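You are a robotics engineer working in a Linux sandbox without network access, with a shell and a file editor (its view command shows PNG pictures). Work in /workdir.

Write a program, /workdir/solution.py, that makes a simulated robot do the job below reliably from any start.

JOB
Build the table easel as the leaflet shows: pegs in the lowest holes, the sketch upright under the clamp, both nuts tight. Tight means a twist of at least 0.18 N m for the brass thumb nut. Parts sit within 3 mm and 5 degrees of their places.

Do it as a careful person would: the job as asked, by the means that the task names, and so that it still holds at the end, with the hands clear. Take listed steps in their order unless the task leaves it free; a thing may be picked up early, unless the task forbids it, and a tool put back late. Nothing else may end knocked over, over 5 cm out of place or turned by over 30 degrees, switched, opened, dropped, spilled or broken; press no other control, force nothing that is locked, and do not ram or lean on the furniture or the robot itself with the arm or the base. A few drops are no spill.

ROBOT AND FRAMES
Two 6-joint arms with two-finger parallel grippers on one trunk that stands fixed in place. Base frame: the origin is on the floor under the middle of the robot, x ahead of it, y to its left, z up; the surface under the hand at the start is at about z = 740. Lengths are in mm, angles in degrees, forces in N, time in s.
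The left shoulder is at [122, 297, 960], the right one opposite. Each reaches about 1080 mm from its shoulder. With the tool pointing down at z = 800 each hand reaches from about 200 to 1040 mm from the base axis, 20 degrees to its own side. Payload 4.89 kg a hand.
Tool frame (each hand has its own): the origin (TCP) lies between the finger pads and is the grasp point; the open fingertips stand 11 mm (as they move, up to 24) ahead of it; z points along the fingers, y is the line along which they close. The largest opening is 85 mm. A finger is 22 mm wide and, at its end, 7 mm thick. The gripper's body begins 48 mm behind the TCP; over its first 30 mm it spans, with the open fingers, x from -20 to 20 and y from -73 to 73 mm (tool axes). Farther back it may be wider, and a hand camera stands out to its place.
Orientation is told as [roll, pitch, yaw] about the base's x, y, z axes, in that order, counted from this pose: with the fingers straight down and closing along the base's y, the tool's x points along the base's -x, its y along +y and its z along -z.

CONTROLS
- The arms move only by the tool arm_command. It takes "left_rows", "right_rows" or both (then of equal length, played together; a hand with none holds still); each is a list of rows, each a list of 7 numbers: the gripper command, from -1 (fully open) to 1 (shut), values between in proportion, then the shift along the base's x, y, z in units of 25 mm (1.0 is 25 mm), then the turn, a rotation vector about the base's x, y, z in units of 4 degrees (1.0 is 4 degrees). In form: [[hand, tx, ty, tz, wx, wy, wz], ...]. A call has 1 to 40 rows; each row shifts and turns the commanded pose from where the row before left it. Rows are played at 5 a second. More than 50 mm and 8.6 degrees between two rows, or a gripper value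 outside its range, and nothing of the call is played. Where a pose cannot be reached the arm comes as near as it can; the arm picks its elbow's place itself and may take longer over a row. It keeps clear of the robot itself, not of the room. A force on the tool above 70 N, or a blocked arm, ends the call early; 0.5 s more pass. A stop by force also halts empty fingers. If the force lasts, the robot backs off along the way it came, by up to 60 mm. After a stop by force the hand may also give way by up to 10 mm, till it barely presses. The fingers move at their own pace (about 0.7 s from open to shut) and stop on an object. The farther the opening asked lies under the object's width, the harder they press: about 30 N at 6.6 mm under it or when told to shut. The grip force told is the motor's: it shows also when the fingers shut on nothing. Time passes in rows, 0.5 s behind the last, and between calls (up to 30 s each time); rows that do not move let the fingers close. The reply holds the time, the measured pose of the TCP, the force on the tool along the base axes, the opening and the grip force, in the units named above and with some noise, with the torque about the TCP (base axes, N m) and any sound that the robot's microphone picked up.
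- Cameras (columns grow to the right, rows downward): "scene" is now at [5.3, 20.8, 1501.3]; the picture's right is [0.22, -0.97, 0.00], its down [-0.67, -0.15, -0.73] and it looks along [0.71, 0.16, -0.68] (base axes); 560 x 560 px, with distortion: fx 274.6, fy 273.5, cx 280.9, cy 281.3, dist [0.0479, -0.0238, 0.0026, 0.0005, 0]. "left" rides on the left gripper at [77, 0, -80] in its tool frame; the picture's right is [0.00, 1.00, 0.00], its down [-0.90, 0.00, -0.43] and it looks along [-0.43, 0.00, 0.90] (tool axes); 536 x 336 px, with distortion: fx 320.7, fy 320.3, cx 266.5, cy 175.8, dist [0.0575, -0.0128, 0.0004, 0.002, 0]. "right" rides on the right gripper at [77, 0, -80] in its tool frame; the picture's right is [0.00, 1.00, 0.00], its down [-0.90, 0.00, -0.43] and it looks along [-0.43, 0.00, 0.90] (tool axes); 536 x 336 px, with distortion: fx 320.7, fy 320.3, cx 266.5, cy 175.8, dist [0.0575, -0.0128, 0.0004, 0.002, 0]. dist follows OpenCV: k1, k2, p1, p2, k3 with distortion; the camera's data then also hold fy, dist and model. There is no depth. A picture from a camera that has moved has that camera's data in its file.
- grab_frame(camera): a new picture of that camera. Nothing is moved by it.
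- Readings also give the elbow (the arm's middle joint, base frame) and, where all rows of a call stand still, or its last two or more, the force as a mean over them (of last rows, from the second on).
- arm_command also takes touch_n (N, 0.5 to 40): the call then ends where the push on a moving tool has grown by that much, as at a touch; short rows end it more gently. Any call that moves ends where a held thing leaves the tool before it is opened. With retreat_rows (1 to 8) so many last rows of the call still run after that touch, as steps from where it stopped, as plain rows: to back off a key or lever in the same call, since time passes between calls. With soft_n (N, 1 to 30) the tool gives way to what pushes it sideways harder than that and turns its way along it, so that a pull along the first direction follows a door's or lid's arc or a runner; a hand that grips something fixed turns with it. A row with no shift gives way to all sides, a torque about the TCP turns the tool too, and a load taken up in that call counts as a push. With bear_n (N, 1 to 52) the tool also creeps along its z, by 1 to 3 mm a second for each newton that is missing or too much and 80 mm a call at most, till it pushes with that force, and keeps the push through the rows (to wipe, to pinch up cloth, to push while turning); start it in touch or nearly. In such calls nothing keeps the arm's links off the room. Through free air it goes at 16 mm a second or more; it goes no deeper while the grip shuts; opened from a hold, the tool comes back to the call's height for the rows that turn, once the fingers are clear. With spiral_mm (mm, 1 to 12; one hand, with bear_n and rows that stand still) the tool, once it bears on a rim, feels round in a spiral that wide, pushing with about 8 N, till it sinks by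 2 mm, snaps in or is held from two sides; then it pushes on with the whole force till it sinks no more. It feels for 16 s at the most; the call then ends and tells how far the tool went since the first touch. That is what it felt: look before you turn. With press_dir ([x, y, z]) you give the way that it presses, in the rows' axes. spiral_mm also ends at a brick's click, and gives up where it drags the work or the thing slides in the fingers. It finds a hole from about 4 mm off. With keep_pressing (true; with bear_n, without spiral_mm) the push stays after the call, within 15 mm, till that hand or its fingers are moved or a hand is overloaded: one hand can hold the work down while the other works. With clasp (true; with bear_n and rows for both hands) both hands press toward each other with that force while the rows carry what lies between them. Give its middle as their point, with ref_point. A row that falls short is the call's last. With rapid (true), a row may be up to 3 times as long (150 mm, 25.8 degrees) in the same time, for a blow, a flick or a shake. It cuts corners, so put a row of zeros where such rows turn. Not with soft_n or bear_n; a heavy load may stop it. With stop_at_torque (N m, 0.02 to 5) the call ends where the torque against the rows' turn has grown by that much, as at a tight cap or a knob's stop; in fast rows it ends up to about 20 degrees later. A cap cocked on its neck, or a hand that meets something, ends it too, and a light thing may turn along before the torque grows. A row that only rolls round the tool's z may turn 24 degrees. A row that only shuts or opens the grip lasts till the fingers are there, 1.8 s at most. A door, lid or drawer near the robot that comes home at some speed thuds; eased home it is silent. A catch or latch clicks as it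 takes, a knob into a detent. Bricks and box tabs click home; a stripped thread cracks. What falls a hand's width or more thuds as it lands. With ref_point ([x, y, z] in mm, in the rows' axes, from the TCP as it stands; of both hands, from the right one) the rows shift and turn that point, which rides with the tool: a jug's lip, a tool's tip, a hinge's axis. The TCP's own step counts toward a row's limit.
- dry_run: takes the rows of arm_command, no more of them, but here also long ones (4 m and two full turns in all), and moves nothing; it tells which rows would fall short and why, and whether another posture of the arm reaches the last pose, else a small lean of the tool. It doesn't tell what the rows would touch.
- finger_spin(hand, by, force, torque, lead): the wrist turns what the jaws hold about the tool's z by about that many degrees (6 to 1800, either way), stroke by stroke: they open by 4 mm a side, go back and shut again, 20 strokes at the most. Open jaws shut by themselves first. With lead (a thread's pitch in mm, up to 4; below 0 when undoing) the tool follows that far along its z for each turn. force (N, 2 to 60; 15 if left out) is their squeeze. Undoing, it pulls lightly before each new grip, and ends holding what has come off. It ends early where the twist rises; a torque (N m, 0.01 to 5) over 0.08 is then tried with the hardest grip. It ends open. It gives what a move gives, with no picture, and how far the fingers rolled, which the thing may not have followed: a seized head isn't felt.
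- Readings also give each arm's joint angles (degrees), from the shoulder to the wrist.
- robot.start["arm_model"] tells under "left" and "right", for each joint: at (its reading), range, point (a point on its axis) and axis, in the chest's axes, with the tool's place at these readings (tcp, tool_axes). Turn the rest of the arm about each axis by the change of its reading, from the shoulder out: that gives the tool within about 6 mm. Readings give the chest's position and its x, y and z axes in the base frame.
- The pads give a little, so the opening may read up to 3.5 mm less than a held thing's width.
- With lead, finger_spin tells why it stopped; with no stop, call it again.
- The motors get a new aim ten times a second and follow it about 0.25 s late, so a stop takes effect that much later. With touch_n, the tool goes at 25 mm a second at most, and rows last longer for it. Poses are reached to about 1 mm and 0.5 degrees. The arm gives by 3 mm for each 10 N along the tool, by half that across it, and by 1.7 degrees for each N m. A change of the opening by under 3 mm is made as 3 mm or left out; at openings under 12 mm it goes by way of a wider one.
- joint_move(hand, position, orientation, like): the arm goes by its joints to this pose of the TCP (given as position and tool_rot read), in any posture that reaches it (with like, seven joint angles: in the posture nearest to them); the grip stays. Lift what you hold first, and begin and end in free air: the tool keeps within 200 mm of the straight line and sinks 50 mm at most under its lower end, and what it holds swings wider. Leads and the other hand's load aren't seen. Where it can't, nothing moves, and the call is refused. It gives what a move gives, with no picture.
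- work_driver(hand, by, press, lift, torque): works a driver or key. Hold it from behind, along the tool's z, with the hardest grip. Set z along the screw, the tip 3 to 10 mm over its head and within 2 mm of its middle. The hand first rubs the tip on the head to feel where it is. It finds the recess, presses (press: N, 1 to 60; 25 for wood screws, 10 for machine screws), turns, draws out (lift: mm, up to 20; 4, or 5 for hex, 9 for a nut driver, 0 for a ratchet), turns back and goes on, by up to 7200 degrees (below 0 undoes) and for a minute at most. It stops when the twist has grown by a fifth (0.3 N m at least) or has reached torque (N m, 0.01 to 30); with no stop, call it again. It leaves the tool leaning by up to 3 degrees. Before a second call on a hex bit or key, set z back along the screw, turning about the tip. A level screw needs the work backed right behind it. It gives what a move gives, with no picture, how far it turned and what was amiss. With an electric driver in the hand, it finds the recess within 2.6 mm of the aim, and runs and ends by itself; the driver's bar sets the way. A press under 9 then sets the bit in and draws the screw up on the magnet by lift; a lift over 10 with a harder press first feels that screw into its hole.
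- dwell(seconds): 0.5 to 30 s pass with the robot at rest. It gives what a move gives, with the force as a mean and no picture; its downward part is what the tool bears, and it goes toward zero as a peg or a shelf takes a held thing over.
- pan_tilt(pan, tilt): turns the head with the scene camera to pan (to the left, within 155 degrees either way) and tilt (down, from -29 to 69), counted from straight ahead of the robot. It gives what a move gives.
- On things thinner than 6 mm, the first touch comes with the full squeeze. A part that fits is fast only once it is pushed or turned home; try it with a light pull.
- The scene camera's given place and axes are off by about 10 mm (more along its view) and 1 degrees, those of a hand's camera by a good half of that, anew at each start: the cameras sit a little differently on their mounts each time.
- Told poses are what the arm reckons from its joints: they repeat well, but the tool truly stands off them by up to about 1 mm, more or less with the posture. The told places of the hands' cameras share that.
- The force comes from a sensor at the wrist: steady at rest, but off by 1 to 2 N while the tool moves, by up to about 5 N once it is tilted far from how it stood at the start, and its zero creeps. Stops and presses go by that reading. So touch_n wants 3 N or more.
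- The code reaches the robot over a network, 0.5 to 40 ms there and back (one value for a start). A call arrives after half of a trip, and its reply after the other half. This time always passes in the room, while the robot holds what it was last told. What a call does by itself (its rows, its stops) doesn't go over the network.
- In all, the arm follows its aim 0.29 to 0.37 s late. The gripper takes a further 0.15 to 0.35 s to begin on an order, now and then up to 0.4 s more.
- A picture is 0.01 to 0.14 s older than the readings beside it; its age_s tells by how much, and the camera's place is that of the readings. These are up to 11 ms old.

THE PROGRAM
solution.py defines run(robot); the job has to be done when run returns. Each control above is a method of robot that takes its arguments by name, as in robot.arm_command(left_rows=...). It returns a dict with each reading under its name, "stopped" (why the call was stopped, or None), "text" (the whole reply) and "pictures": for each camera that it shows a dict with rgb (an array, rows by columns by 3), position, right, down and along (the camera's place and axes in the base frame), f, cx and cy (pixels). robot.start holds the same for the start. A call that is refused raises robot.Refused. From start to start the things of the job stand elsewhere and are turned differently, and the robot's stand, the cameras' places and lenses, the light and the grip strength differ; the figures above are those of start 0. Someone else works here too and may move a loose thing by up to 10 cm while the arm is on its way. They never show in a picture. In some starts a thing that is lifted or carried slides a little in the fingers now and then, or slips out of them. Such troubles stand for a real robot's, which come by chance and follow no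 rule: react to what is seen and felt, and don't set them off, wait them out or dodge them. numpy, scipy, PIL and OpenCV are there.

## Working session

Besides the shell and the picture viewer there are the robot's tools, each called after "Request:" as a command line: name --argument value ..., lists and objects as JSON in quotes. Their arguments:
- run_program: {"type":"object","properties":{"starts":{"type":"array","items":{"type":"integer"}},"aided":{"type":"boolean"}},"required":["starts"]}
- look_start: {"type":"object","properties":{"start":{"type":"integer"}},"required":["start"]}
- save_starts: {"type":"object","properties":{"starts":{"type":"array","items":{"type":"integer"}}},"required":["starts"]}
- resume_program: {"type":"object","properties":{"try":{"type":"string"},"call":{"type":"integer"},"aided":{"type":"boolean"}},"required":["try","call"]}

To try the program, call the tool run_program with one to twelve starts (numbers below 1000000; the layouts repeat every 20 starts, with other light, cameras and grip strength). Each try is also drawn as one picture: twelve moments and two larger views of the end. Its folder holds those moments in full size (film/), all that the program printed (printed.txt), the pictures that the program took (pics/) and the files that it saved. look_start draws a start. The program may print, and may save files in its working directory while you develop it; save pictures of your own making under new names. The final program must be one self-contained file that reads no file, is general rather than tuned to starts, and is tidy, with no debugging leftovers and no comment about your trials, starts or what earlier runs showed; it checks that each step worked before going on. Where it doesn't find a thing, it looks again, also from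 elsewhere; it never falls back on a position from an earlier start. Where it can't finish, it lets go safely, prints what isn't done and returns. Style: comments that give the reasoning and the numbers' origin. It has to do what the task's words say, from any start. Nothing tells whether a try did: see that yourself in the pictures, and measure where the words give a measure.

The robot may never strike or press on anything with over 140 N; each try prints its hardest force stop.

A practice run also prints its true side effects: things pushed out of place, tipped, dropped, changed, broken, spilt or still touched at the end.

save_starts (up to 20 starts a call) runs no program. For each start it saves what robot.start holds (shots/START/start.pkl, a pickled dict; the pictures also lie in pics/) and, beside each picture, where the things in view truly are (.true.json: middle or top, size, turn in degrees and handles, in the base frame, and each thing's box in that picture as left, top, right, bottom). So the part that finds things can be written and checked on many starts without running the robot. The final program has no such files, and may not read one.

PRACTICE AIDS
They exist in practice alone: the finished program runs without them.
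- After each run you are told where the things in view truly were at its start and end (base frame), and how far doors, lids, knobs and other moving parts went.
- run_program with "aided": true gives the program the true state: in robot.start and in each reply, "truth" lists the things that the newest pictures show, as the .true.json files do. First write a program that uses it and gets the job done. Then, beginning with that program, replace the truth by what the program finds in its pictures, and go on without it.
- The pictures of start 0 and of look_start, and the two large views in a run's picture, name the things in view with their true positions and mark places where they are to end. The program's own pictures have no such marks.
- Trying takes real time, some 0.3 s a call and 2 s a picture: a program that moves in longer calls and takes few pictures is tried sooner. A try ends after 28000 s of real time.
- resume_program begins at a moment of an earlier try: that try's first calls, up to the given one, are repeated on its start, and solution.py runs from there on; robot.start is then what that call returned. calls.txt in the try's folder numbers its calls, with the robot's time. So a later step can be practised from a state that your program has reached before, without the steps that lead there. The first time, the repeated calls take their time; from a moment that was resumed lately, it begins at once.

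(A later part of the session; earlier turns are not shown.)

```bash
cd /workdir; cat dev/p5_arm.py; cat dev/build.py; cat dev/x_dev.py; cat dev/z_skim.py
```

```text
# ---------------------------------------------------------------------------
# One arm: its kinematics, the room it takes, and its moves.
# ---------------------------------------------------------------------------
DOWN = np.diag([-1.0, 1.0, -1.0, 1.0])      # the tool at roll = pitch = yaw = 0
CAMERA = shift(77, 0, -80)                  # the hand camera's mount in the tool frame
CAMERA[:3, :3] = np.array([Y, unit((-0.903, 0, -0.43)), unit((-0.43, 0, 0.903))]).T


class Trouble(Exception):
    """A step did not work out; the text says how."""


def tip_reach(width):
    """How far the fingertips stand ahead of the TCP: 11 mm open, 24 mm nearly shut,
    swinging on 57 mm links in between."""
    return 24 - 57 + np.sqrt(57 ** 2 - (width / 2 - 6.3) ** 2)


def finger_boxes(width):
    """Pad, finger and knuckle on each side, as boxes in the tool frame."""
    tip, y = tip_reach(width), width / 2
    return [(shift(0, side * (y + dy), tip + dz), np.array(half)) for side in (-1, 1)
            for dy, dz, half in ((3.7, -19, (11, 3.7, 19)), (10, -22, (8, 4, 17)), (16, -53, (18, 16, 18)))]


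def pad_shape(width):
    """The edges of the finger pads' inner faces, short of their rounded corners."""
    s, tip = Shape(), tip_reach(width)
    for side in (-1, 1):
        y = side * (width / 2 + 0.1)
        for x in (-11, 11):
            s.edge((x, y, tip - 32), (x, y, tip - 4), -side * Y, step=1.5)
        s.edge((-8, y, tip + 0.2), (8, y, tip + 0.2), -side * Y, step=1.5)
        # The camera sees the finger's end where its rounded corner turns away.
        s.edge((11, y + side * 1.0, tip - 3), (11, y + side * 6.2, tip - 3), X, step=0.5)
    return s


@functools.lru_cache(maxsize=64)
def hand_balls(width):
    """The gripper as balls (x, y, z, radius) in the tool frame."""
    tip, y = tip_reach(width), width / 2
    balls = [(0, 0, -68, 22), (0, 0, -108, 40), (0, 0, -140, 42), (0, 0, -185, 42),   # body and flange
             (-42, 0, -88, 17), (-42, 0, -106, 17), (55, 0, -100, 10), (81, 0, -89, 20)]  # boxes, camera
    for side in (-1, 1):
        balls += [(x, side * (y + 3.5), tip - back, 3.5) for x in (-7.5, 0, 7.5) for back in (3.5, 12, 22)]
        balls += [(0, side * (y + 8), tip - 14, 7), (0, side * (y + 8), tip - 26, 8), (0, side * 25, -68, 21)]
        for x in (-7, 7):
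            balls += [(x, side * (y + 14), tip - 46, 12), (x, side * (38 + 0.28 * width), -50 - 0.1 * width, 12),
                      (x, side * (46 + 0.17 * width), -66 - 0.12 * width, 12)]
    return np.array(balls)


def between(A, B, step=25.0, angle=7.0, spin=0):
    """Poses from A (left out) to B: the TCP goes straight, the tool's axis swings the short
    way, and the tool rolls about that axis, by spin whole turns more than it must."""
    tilt = swing(A[:3, 2], B[:3, 2])
    roll = heading((inv(turn(tilt) @ A) @ B)[:3, 0]) + 360 * spin
    n = max(1, int(np.ceil(max(gap(A, B)[0] / step, np.linalg.norm([*tilt, roll]) / angle))))
    poses = []
    for t in np.arange(1, n + 1) / n:
        T = turn(tilt * t) @ A @ rz(roll * t)
        T[:3, 3] = (1 - t) * A[:3, 3] + t * B[:3, 3]
        poses.append(T)
    return poses


def angle_about(axis, a, b):
    a, b = a - axis * (a @ axis), b - axis * (b @ axis)
    return np.degrees(np.arctan2(axis @ np.cross(a, b), a @ b))


class Arm:
    def __init__(self, robot, side):
        self.robot, self.side = robot, side
        self.sign = 1 if side == "left" else -1
        model = robot.start["arm_model"][side]
        chest = shift(*robot.start["chest position"])
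        chest[:3, :3] = np.array(robot.start["chest axes"]).T
        used = [0, 1, 3, 4, 5, 6]       # the model's third joint is a fixed dummy
        self.at = np.array(model["at"])[used]
        self.range = np.array(model["range"], float)[used]
        self.range[2, 0] += 10          # near a straight elbow, the model's 6 mm of doubt matter
        self.points = apply(chest, np.array(model["point"])[used])
        self.axes = unit(np.array(model["axis"])[used] @ chest[:3, :3].T)
        self.tool = shift(*model["tcp"])
        self.tool[:3, :3] = np.array(model["tool_axes"]).T
        self.tool = chest @ self.tool
        self.mount = CAMERA             # the camera's pose in the tool frame, until it is measured
        self.teal = None                # the tints of the table top in this camera
        self.opening = 85.0             # as asked for
        self.rest = shift(470, 460 * self.sign, 1160) @ DOWN    # where it waits, clear of the work
        self.load = self.hold = None    # the thing in the fingers, and how it was taken
        self.gripped = None             # its pose in the tool frame, going by the grip alone
        self.lost = False               # whether it has slipped out
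        self.way_out = None             # in close quarters: the pose to back straight out to
        self.read(robot.start)
        self.aim = self.pose

    def read(self, reply):
        self.reply = reply
        heard(self)  #DEV
        self.pose = Rotation.from_euler("xyz", reply[self.side + "_tool_rot"], degrees=True).as_rotvec(degrees=True)
        self.pose = shift(*reply[self.side + "_position"]) @ turn(self.pose) @ DOWN
        self.force = np.array(reply.get(self.side + "_mean force", reply[self.side + "_contact_force"]), float)
        self.torque = np.array(reply[self.side + "_ft_torque"], float)
        self.width = float(reply[self.side + "_width"])
        self.squeeze = float(reply[self.side + "_gripper_force"])
        return reply

    def posture(self, T):
        """Joint angles for a tool pose, with the elbow and wrist bent as at the start, and
        the points along the arm; None where the pose is out of reach."""
        up, lift, _, _, cross, roll = self.axes
        p = self.points
        wrist0 = p[5] + roll * ((p[4] - p[5]) @ roll)       # where the last two axes meet
        wrist = apply(T @ inv(self.tool), wrist0)
        offset, out = (wrist0 - p[0]) @ lift, (wrist - p[0])[:2]
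        if np.linalg.norm(out) < abs(offset) + 80:
            return None
        pan = (heading(out) + np.degrees(np.arccos(offset / np.linalg.norm(out))) - heading(lift)) * up[2]
        swivel = shift(*p[0]) @ turn(up * pan) @ shift(*-p[0])
        T, wrist = inv(swivel) @ T, apply(inv(swivel), wrist)
        z0, z = self.tool[:3, 2], T[:3, 2]
        if abs(z @ lift) > 0.94:        # within 20 degrees of the wrist's singular pose
            return None
        pitch = angle_about(lift, np.cross(lift, z0), np.cross(lift, z))
        tilt = turn(lift * pitch)
        bend = angle_about(cross, z0, tilt[:3, :3].T @ z)
        spin = angle_about(roll, self.tool[:3, 0], (tilt @ turn(cross * bend))[:3, :3].T @ T[:3, 0])
        fore_end = wrist + apply(tilt, p[3] - wrist0)
        upper, fore, span = (v - lift * (v @ lift) for v in (p[2] - p[1], p[3] - p[2], fore_end - p[1]))
        a, b, c = (np.linalg.norm(v) for v in (upper, fore, span))
        if not abs(a - b) < c < a + b:
            return None
        elbow = np.degrees(np.arccos((c * c - a * a - b * b) / (2 * a * b))) - angle_about(lift, upper, fore)
        shoulder = angle_about(lift, upper + apply(turn(lift * elbow), fore), span)
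        change = np.array([pan, shoulder, elbow, (pitch - shoulder - elbow) * (self.axes[3] @ lift), bend, spin])
        middle = self.range.mean(1)
        q = middle + wrap(self.at + change - middle)
        knee = p[1] + apply(turn(lift * shoulder), p[2] - p[1])
        chain = [knee + lift * ((p[3] - p[2]) @ lift), fore_end, wrist + apply(tilt, p[4] - wrist0), wrist]
        return q, apply(swivel, chain)

    def tool_at(self, q):
        T = self.tool
        for point, axis, angle in zip(self.points[::-1], self.axes[::-1], (q - self.at)[::-1]):
            T = shift(*point) @ turn(axis * angle) @ shift(*-point) @ T
        return T

    def slack(self, q):
        """Degrees left to the nearest joint stop."""
        return min((q - self.range[:, 0]).min(), (self.range[:, 1] - q).min())

    def allows(self, q, spare):
        """Whether the joints are so many degrees off their stops, and the elbow and wrist
        are not folded so far that the arm may meet its own hand."""
        return self.slack(q) >= spare and q[2] < 154 and q[4] < 145

    def balls(self, T, width, chain):
        """Hand, wrist and forearm as balls in the base frame. The forearm's end is 64 mm in
        radius and the wrist's links 46 mm; each gets the model's 6 mm of doubt on top."""
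        hand = hand_balls(width)
        links = [np.c_[np.linspace(a, b, len(radii)), radii]
                 for a, b, radii in zip(chain, chain[1:], ([70] * 10, (70, 64, 52, 52), (52, 52, 52)))]
        return np.vstack([np.c_[apply(T, hand[:, :3]), hand[:, 3]]] + links)

    def rows(self, poses):
        rows, last = [], self.aim
        for T in poses:
            rows.append([1 - self.opening / 42.5, *(T[:3, 3] - last[:3, 3]) / 25, *rotvec_of(T @ inv(last)) / 4])
            last = T
        return [[float(v) for v in row] for row in rows]

    def play(self, poses, **options):
        """Run through the poses; returns why the arm stopped early, or None."""
        for i in range(0, len(poses), 40):
            chunk = poses[i:i + 40]
            reply = self.read(self.robot.arm_command(**{self.side + "_rows": self.rows(chunk)}, **options))
            self.aim = chunk[-1]
            # A push bends the arm by up to 0.3 mm a newton; any more is a shortfall.
            off, askew = gap(self.aim, self.pose)
            short = off > 6 + 0.35 * np.linalg.norm(self.force) or askew > 4
            if reply["stopped"] or short or "bear_n" in options:
                self.aim = self.pose
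            if self.load and "left the tool" in str(reply["stopped"]):
                self.lost = True
                raise Trouble("the %s has slipped out of the fingers" % self.load.kind)
            if reply["stopped"] or (short and "bear_n" not in options):
                return reply["stopped"] or "the arm fell short"
        return None

    def line(self, T, step=25.0, rest=0, **options):
        """Go straight to T, then stand for some rows, which gives a mean force."""
        return self.play(between(self.aim, T, step) + [T] * rest, **options)

    def settle(self, T):
        """Go to T and take out the millimetre by which the arm stops off its aim."""
        aim = T
        for _ in range(4):
            stopped = self.line(aim, 5, rest=1)
            miss = T[:3, 3] - self.pose[:3, 3]
            if stopped or not 0.3 < np.linalg.norm(miss) < 3:
                break
            aim = moved(aim, miss)
        return stopped

    def back_out(self):
        if self.way_out is not None:
            self.line(self.way_out, 12)
            self.way_out = None

    def jaws(self, opening):
        self.opening = float(np.clip(opening, 0, 85))
        self.play([self.aim] * 3)

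    def look(self):
        return keep(View(self.robot.grab_frame(camera=self.side)["pictures"][self.side], self))  #DEV
        return View(self.robot.grab_frame(camera=self.side)["pictures"][self.side], self)
# build.py [final] [strict] [stop=N] [resume=TRY:STEP] [extra files]
import sys,glob,pickle,base64
src=''.join(open(p).read() for p in sorted(glob.glob('/workdir/dev/p[0-9]*_*.py')))
args=sys.argv[1:]; kv=dict(a.split('=') for a in args if '=' in a)
if 'final' in args: src=''.join(l for l in src.splitlines(True) if not l.rstrip().endswith('#DEV'))
else:
    res=None
    if 'resume' in kv:
        t,k=kv['resume'].split(':'); raw=open(f'/workdir/runs/{t}/state_{int(k):02d}.pkl','rb').read(); res=base64.b64encode(raw).decode()
        tm=pickle.loads(raw)['time']; calls=[l.split() for l in open(f'/workdir/runs/{t}/calls.txt')]
        print('resume at call',[c for c in calls if abs(float(c[1])-tm)<.16],tm)
    src+='\n\n'+open('/workdir/dev/x_dev.py').read()+f'\nSTRICT={"strict" in args}\nSTOP={kv.get("stop",99)}\nRESUME={res!r}\n'
    for e in args:
        if e.endswith('.py'): src+='\n\n'+open('/workdir/dev/'+e).read()
open('/workdir/solution.py','w').write(src)
print(len(src.splitlines()),'lines')
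import pickle,os,time,base64
np.set_printoptions(precision=2,suppress=True,linewidth=200)
DEV={'n':0,'W':None,'shots':True}
def log(*a):
    W=DEV['W']; t=max(x.reply['time_s'] for x in W.arms) if W else 0
    print('%6.1f'%t,*[('%.2f'%x if isinstance(x,float) else x) for x in a],flush=True,file=DEV.setdefault('file',None) or DEV.update(file=open('log.txt','w')) or DEV['file'])
def heard(a):
    if DEV['W'] and extra(a): log('   #',a.side,extra(a),a.force,a.width)
def shot(name,v,things,screens=(),s=2):
    if not DEV['shots']: return
    v=copy.copy(v); v.load=[]
    im=cv2.resize(v.rgb[:,:,::-1],None,fx=s,fy=s,interpolation=cv2.INTER_CUBIC)
    for th in things:
        t=Trace(v,th.shape,inv(v.pose)@th.pose,[*screens,*[b for o in things if o is not th for b in o.solids()]]).search(2.5); m=t.match(np.zeros(len(t.uv)),1)[0]
        for p,mm in zip(t.uv,m): cv2.circle(im,tuple((((p+.5)*s-.5)*16).round().astype(int)),14,(0,255,0) if abs(mm)<.7 else (255,0,0) if abs(mm)<2 else (0,0,255),-1,cv2.LINE_AA,4)
    DEV['n']+=1; cv2.imwrite('s%03d_%s.jpg'%(DEV['n'],name),im,[cv2.IMWRITE_JPEG_QUALITY,88])
def keep(v):
    W=DEV['W']; DEV['v']=DEV.get('v',0)+1
    if DEV['shots']:
        pickle.dump(dict(rgb=v.rgb,f=v.f[0],fy=v.f[1],cx=v.c[0],cy=v.c[1],dist=v.dist,tool=v.tool,width=v.width,side=v.arm.side,mount=v.arm.mount,teal=v.arm.teal,table=W.table,top=W.top,time=v.arm.reply['time_s'],
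            things=[(t.kind,t.pose,t.place,t.held) for t in W.things if t.kind in SHAPES]),open('v%03d.pkl'%DEV['v'],'wb'))
    return v
def extra(a): return [l.split('; the commanded')[0].replace('the force on the tool changed by as much as was asked','TOUCH') for l in a.reply['text'].split('\n') if not l.startswith(('left_','right_','left joints','right joints','chest','head','time_s'))] or ''
def checkpoint(W,step):
    st=dict(doubted=W.doubted,block_x=W.block_x,step=step,table=W.table,top=W.top,things=[(t.kind,t.pose,t.place) for t in W.things],arms=[(a.mount,a.teal,a.opening,a.aim) for a in W.arms],time=max(x.reply['time_s'] for x in W.arms))
    pickle.dump(st,open('state_%02d.pkl'%(step+100*DEV.setdefault(step,0)),'wb')); log('== checkpoint',step+100*DEV[step]); DEV[step]+=1
def restore(W,st):
    W.table,W.top=st['table'],st['top']; W.things=[]
    for k,p,pl in st['things']:
        p=twist(untwist(p)); t=Thing(k,p); t.place=pl; W.things.append(t)
        if k=='base': W.base=t
    for a,(m,te,o,aim) in zip(W.arms,st['arms']): a.mount,a.teal,a.opening,a.aim=(m,te,o,aim) if gap(aim,a.pose)[0]<8 else (m,te,a.width,a.pose)
    W.doubted=st.get('doubted',{k for k in COUNTS if W.missing(k)}); W.block_x=st.get('block_x',next((t.pose[:3,0] for t in W.loose('block')),None))
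    return st['step']
def run(robot):
    job=Job(robot); DEV['W']=job
    job.survey(0); job.measure(); checkpoint(job,2)
    th=job.loose('washer')[0]; hold=[h for h in job.holds(th,th.pose) if h.grip.cost==0][0]; arm=hold.arm
    sk=[g for g in grips('washer') if g.skims]
    spot=next(s for s in job.free_spots(th) if job.holds(th,s,[Hold(0,arm,g) for g in sk]) and s[1,3]*arm.sign>100 and min(np.hypot(*(t.middle()-s[:3,3])[:2]) for t in job.things if t is not th)>110)
    job.take(th,hold); job.set_down(arm,moved(spot,(0,0,3))); th.pose=spot; checkpoint(job,3)
    for ask,bear,lean,off in VAR:
        try:
            r=robot.grab_frame(camera=arm.side); c=min((t['centre'] for t in r['truth'] if t['name']=='brass washer'),key=lambda c:np.linalg.norm(c-th.pose[:3,3]),default=None)
            if c is not None and c[2]<745: th.pose=shift(c[0],c[1],0)
            th.pose[2,3]=job.table+.2
            gs=[Grip(w@shift(-np.sign(lean)*(11*np.cos(np.radians(lean))+off),0,1.3),21,lean,0,0) for w in all_round(15)]
            hs=job.holds(th,th.pose,[Hold(0,arm,g) for g in gs])
            if not hs: log('VAR',ask,bear,lean,off,'no hold'); continue
            g=hs[0].grip
            arm.opening=28; job.travel(arm,moved(th.pose@g.entry,(0,0,HOVER))); job.sight(arm,th)
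            T=moved(th.pose@g.entry,(0,0,-1.3)); arm.line(moved(T,(0,0,6)),10); arm.settle(moved(T,(0,0,4))); arm.line(moved(T,(0,0,-6)),0.5,touch_n=3); z0=arm.pose[2,3]-T[2,3]; f0=arm.force[2]
            if bear: arm.line(moved(arm.aim,(0,0,-0.3*bear)),1)
            z1=arm.pose[2,3]-T[2,3]; f1=arm.force[2]; arm.opening=ask
            arm.play([arm.aim]*8)
            msg=['VAR',ask,bear,lean,off,'touch',z0,'pressed',z1,f1,'shut',arm.pose[2,3]-T[2,3],arm.force[2],'w',arm.width,arm.squeeze]
            held=inv(arm.pose)@th.pose; arm.line(moved(arm.pose,(0,0,40)),4); w=arm.width,arm.squeeze; arm.play([moved(arm.aim,(0,20*(k%4>1),0)) for k in range(25)]); v=arm.look(); shot('var',v,[Thing('washer',arm.pose@held)])
            log(*msg,'| LIFTED',*w,arm.squeeze,'share',fit([v],[Thing('washer',arm.pose@held)],arm.pose@held,(2,2,1,1,1,1))[1])
            arm.line(moved(T,(0,0,2.5)),6); arm.jaws(33); arm.line(moved(T,(0,0,HOVER)),12)
        except Trouble as e: log('TROUBLE',e)
VAR=[(a,b,l,0) for l in (45,58,30) for a,b in ((20.3,0),(19.7,0),(19.2,0),(19.7,8))]+[(19,8,45,0),(19,0,58,0),(18,0,58,0),(18,8,58,0)]
```

```bash
cd /workdir; for f in $(grep -l "washer has slipped" runs/*/printed.txt); do echo "== $f"; cat $f | cut -c1-140 | head -12; done; grep VAR runs/033*/log.txt | cut -c1-170; ls runs | wc -l
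```

```text
== runs/035_start78/printed.txt
While setting the base: the base has slipped out of the fingers.
While setting the base: the base has slipped out of the fingers.
While fitting the ledge: the ledge has slipped out of the fingers.
While fitting the rail: the rail is not where it was.
While fitting the washer: the washer has slipped out of the fingers.
While fitting the washer: the washer has slipped out of the fingers.
While fitting the washer: no washer is in sight.
While fitting the washer: no washer is in sight.
While fitting the washer: no washer is in sight.
While fitting the washer: no washer is in sight.
Not done: fitting the washer; fitting the nut; fitting the nut; fitting the cup.
== runs/088_start258/printed.txt
While fitting the washer: the washer has slipped out of the fingers.
While fitting the washer: the fingers did not close on the washer.
While fitting the washer: the fingers did not close on the washer.
While fitting the washer: the fingers did not close on the washer.
While fitting the washer: the fingers did not close on the washer.
While fitting the washer: the fingers did not close on the washer.
Not done: fitting the washer; fitting the nut; fitting the nut; fitting the cup; checking the canvas.
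runs/033_start23/log.txt: 129.2 VAR 20.30 0 45 0 touch 0.57 pressed 0.57 0.40 shut 0.87 0.82 w 20.30 0.20 | LIFTED 20.30 0.10 0.00 share 0.20
runs/033_start23/log.txt: 156.4 VAR 19.70 0 45 0 touch 0.23 pressed 0.23 -0.10 shut 0.53 0.70 w 20.00 0.90 | LIFTED 20.00 0.40 0.70 share 0.93
runs/033_start23/log.txt: 180.7 VAR 19.20 0 45 0 touch 0.42 pressed 0.42 0.60 shut 0.72 1.10 w 19.70 1.40 | LIFTED 19.70 1.70 1.40 share 0.92
runs/033_start23/log.txt: 208.4 VAR 19.70 8 45 0 touch 0.21 pressed 0.21 6.10 shut 0.51 6.44 w 19.70 2.50 | LIFTED 19.70 1.90 2.10 share 0.92
runs/033_start23/log.txt: 239.5 VAR 20.30 0 58 0 touch 0.32 pressed 0.32 2.30 shut 0.52 2.58 w 20.90 1.20 | LIFTED 20.90 1.10 1.00 share 0.82
runs/033_start23/log.txt: 266.6 VAR 19.70 0 58 0 touch 0.31 pressed 0.31 2.10 shut 0.51 2.30 w 20.30 1.20 | LIFTED 20.00 0.10 0.10 share 0.14
runs/033_start23/log.txt: 293.5 VAR 19.20 0 58 0 touch 0.32 pressed 0.32 2.30 shut 0.52 2.78 w 19.70 2.00 | LIFTED 19.70 1.50 1.70 share 0.81
runs/033_start23/log.txt: 319.8 VAR 19.70 8 58 0 touch 0.41 pressed 0.31 8.70 shut 0.51 11.17 w 19.70 3.00 | LIFTED 19.70 1.50 2.30 share 0.79
runs/033_start23/log.txt: 346.4 VAR 20.30 0 30 0 touch 0.31 pressed 0.31 0.60 shut 0.71 1.30 w 20.30 0.70 | LIFTED 20.30 0.00 0.10 share 0.24
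runs/033_start23/log.txt: 373.2 VAR 19.70 0 30 0 touch 0.29 pressed 0.29 0.20 shut 0.69 1.00 w 19.70 0.60 | LIFTED 19.10 0.10 0.00 share 0.29
runs/033_start23/log.txt: 400.1 VAR 19.20 0 30 0 touch 0.31 pressed 0.31 0.00 shut 0.71 0.71 w 19.70 0.90 | LIFTED 19.70 0.50 0.60 share 0.93
runs/033_start23/log.txt: 425.1 VAR 19.70 8 30 0 touch 0.33 pressed 0.33 5.40 shut 0.63 5.97 w 20.30 2.20 | LIFTED 19.70 0.00 0.10 share 0.23
runs/033_start23/log.txt: 453.9 VAR 19 8 45 0 touch 0.43 pressed 0.33 5.10 shut 0.63 5.97 w 19.70 4.40 | LIFTED 19.70 4.20 3.50 share 0.93
runs/033_start23/log.txt: 484.7 VAR 19 0 58 0 touch 0.39 pressed 0.39 1.70 shut 0.59 1.95 w 19.70 0.90 | LIFTED 19.70 1.30 1.00 share 0.88
runs/033_start23/log.txt: 511.8 VAR 18 0 58 0 touch 0.52 pressed 0.52 1.80 shut 0.72 1.44 w 19.70 17.90 | LIFTED 19.70 18.60 17.70 share 0.83
runs/033_start23/log.txt: 540.2 VAR 18 8 58 0 touch 0.43 pressed 0.23 8.60 shut 0.43 10.43 w 19.70 16.70 | LIFTED 19.70 17.20 17.10 share 0.79
runs/033_start25/log.txt: 138.8 VAR 20.30 0 45 0 touch -0.28 pressed -0.28 0.60 shut 0.02 0.72 w 19.90 0.00 | LIFTED 19.90 0.10 0.00 share 0.25
runs/033_start25/log.txt: 166.5 VAR 19.70 0 45 0 touch -0.12 pressed -0.12 1.00 shut 0.18 1.66 w 19.90 0.10 | LIFTED 19.90 0.10 0.10 share 0.23
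runs/033_start25/log.txt: 194.3 VAR 19.20 0 45 0 touch -0.24 pressed -0.24 1.20 shut 0.06 1.59 w 19.90 2.10 | LIFTED 19.90 1.90 2.40 share 0.93
runs/033_start25/log.txt: 222.8 VAR 19.70 8 45 0 touch -0.15 pressed -0.15 6.20 shut -0.05 9.22 w 19.90 4.80 | LIFTED 19.90 4.30 4.60 share 0.93
runs/033_start25/log.txt: 250.4 VAR 20.30 0 58 0 touch -0.25 pressed -0.25 1.80 shut 0.05 1.60 w 20.30 0.00 | LIFTED 20.30 0.00 0.10 share 0.12
runs/033_start25/log.txt: 278.3 VAR 19.70 0 58 0 touch -0.35 pressed -0.35 1.60 shut -0.05 1.55 w 19.50 1.60 | LIFTED 19.50 0.50 1.20 share 0.84
runs/033_start25/log.txt: 306.5 VAR 19.20 0 58 0 touch -0.02 pressed -0.02 1.40 shut 0.18 1.54 w 19.50 0.10 | LIFTED 19.50 0.00 0.00 share 0.21
runs/033_start25/log.txt: 335.0 VAR 19.70 8 58 0 touch -0.00 pressed -0.00 6.20 shut 0.10 8.89 w 19.50 4.90 | LIFTED 19.50 5.00 5.10 share 0.78
runs/033_start25/log.txt: 364.5 VAR 20.30 0 30 0 touch -0.13 pressed -0.13 0.70 shut 0.27 1.14 w 20.30 0.30 | LIFTED 20.30 0.10 0.10 share 0.30
runs/033_start25/log.txt: 389.4 VAR 19.70 0 30 0 touch -0.32 pressed -0.32 1.30 shut 0.08 1.75 w 19.50 1.10 | LIFTED 19.50 0.90 1.10 share 0.92
runs/033_start25/log.txt: 416.5 VAR 19.20 0 30 0 touch -0.13 pressed -0.13 0.10 shut 0.27 0.50 w 19.50 0.20 | LIFTED 19.50 0.00 0.20 share 0.31
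runs/033_start25/log.txt: 441.4 VAR 19.70 8 30 0 touch -0.28 pressed -0.28 5.90 shut 0.02 8.34 w 19.50 5.00 | LIFTED 19.50 4.60 5.00 share 0.92
runs/033_start25/log.txt: 469.8 VAR 19 8 45 0 touch -0.02 pressed -0.12 6.60 shut 0.08 7.71 w 19.50 1.20 | LIFTED 19.50 0.40 0.70 share 0.92
runs/033_start25/log.txt: 497.3 VAR 19 0 58 0 touch -0.00 pressed -0.00 2.00 shut 0.30 1.94 w 19.50 0.20 | LIFTED 19.50 0.00 0.10 share 0.18
runs/033_start25/log.txt: 525.5 VAR 18 0 58 0 touch -0.02 pressed -0.02 1.10 shut 0.18 0.70 w 19.50 17.30 | LIFTED 19.50 16.80 16.90 share 0.77
runs/033_start25/log.txt: 554.1 VAR 18 8 58 0 touch -0.24 pressed -0.34 6.00 shut 0.06 8.51 w 19.10 17.40 | LIFTED 19.10 17.10 16.90 share 0.86
runs/033_start26/log.txt: 132.6 VAR 20.30 0 45 0 touch 0.40 pressed 0.40 1.30 shut 0.70 1.70 w 20.30 0.90 | LIFTED 20.30 0.70 1.10 share 0.93
runs/033_start26/log.txt: 156.3 VAR 19.70 0 45 0 touch 0.68 pressed 0.68 1.30 shut 0.98 1.94 w 20.00 1.30 | LIFTED 20.00 1.40 1.10 share 0.93
runs/033_start26/log.txt: 184.0 VAR 19.20 0 45 0 touch 0.59 pressed 0.59 1.70 shut 0.89 1.69 w 20.00 2.10 | LIFTED 20.00 1.60 2.30 share 0.93
runs/033_start26/log.txt: 212.4 VAR 19.70 8 45 0 touch 0.58 pressed 0.48 6.70 shut 0.88 7.73 w 19.60 4.00 | LIFTED 19.60 5.00 4.20 share 0.93
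runs/033_start26/log.txt: 239.5 VAR 20.30 0 58 0 touch 0.60 pressed 0.60 1.50 shut 0.80 1.46 w 20.00 0.00 | LIFTED 20.00 0.00 0.00 share 0.20
runs/033_start26/log.txt: 266.9 VAR 19.70 0 58 0 touch 0.70 pressed 0.70 1.30 shut 0.90 1.84 w 19.60 3.80 | LIFTED 19.60 3.50 3.90 share 0.92
runs/033_start26/log.txt: 291.2 VAR 19.20 0 58 0 touch 0.60 pressed 0.60 1.80 shut 0.90 1.55 w 19.60 0.90 | LIFTED 19.60 1.40 1.80 share 0.90
runs/033_start26/log.txt: 316.9 VAR 19.70 8 58 0 touch 0.62 pressed 0.52 7.00 shut 0.62 7.69 w 19.60 2.50 | LIFTED 19.60 2.10 2.90 share 0.92
runs/033_start26/log.txt: 344.3 VAR 20.30 0 30 0 touch 0.41 pressed 0.41 1.40 shut 0.81 1.78 w 20.30 0.20 | LIFTED 20.30 0.20 0.00 share 0.21
runs/033_start26/log.txt: 371.1 VAR 19.70 0 30 0 touch 0.91 pressed 0.91 2.00 shut 1.31 2.01 w 19.60 0.10 | LIFTED 19.30 0.30 0.10 share 0.93
runs/033_start26/log.txt: 397.7 VAR 19.20 0 30 0 touch 0.79 pressed 0.79 1.40 shut 1.19 1.90 w 19.60 0.30 | LIFTED 19.30 0.00 0.10 share 0.18
runs/033_start26/log.txt: 426.2 VAR 19.70 8 30 0 touch 0.67 pressed 0.57 5.90 shut 0.87 6.96 w 19.30 2.70 | LIFTED 19.30 2.50 2.20 share 0.93
runs/033_start26/log.txt: 454.2 VAR 19 8 45 0 touch 0.79 pressed 0.69 6.60 shut 0.89 7.36 w 19.60 1.70 | LIFTED 19.30 0.70 0.30 share 0.92
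runs/033_start26/log.txt: 481.2 VAR 19 0 58 0 touch 0.53 pressed 0.53 1.20 shut 0.73 1.56 w 19.60 0.10 | LIFTED 19.60 0.00 0.10 share 0.17
runs/033_start26/log.txt: 509.0 VAR 18 0 58 0 touch 0.63 pressed 0.63 1.20 shut 0.83 0.86 w 19.30 16.40 | LIFTED 19.30 17.10 16.70 share 0.87
runs/033_start26/log.txt: 538.4 VAR 18 8 58 0 touch 0.80 pressed 0.70 6.90 shut 0.90 9.23 w 19.30 17.10 | LIFTED 19.30 16.80 17.30 share 0.87
278
```

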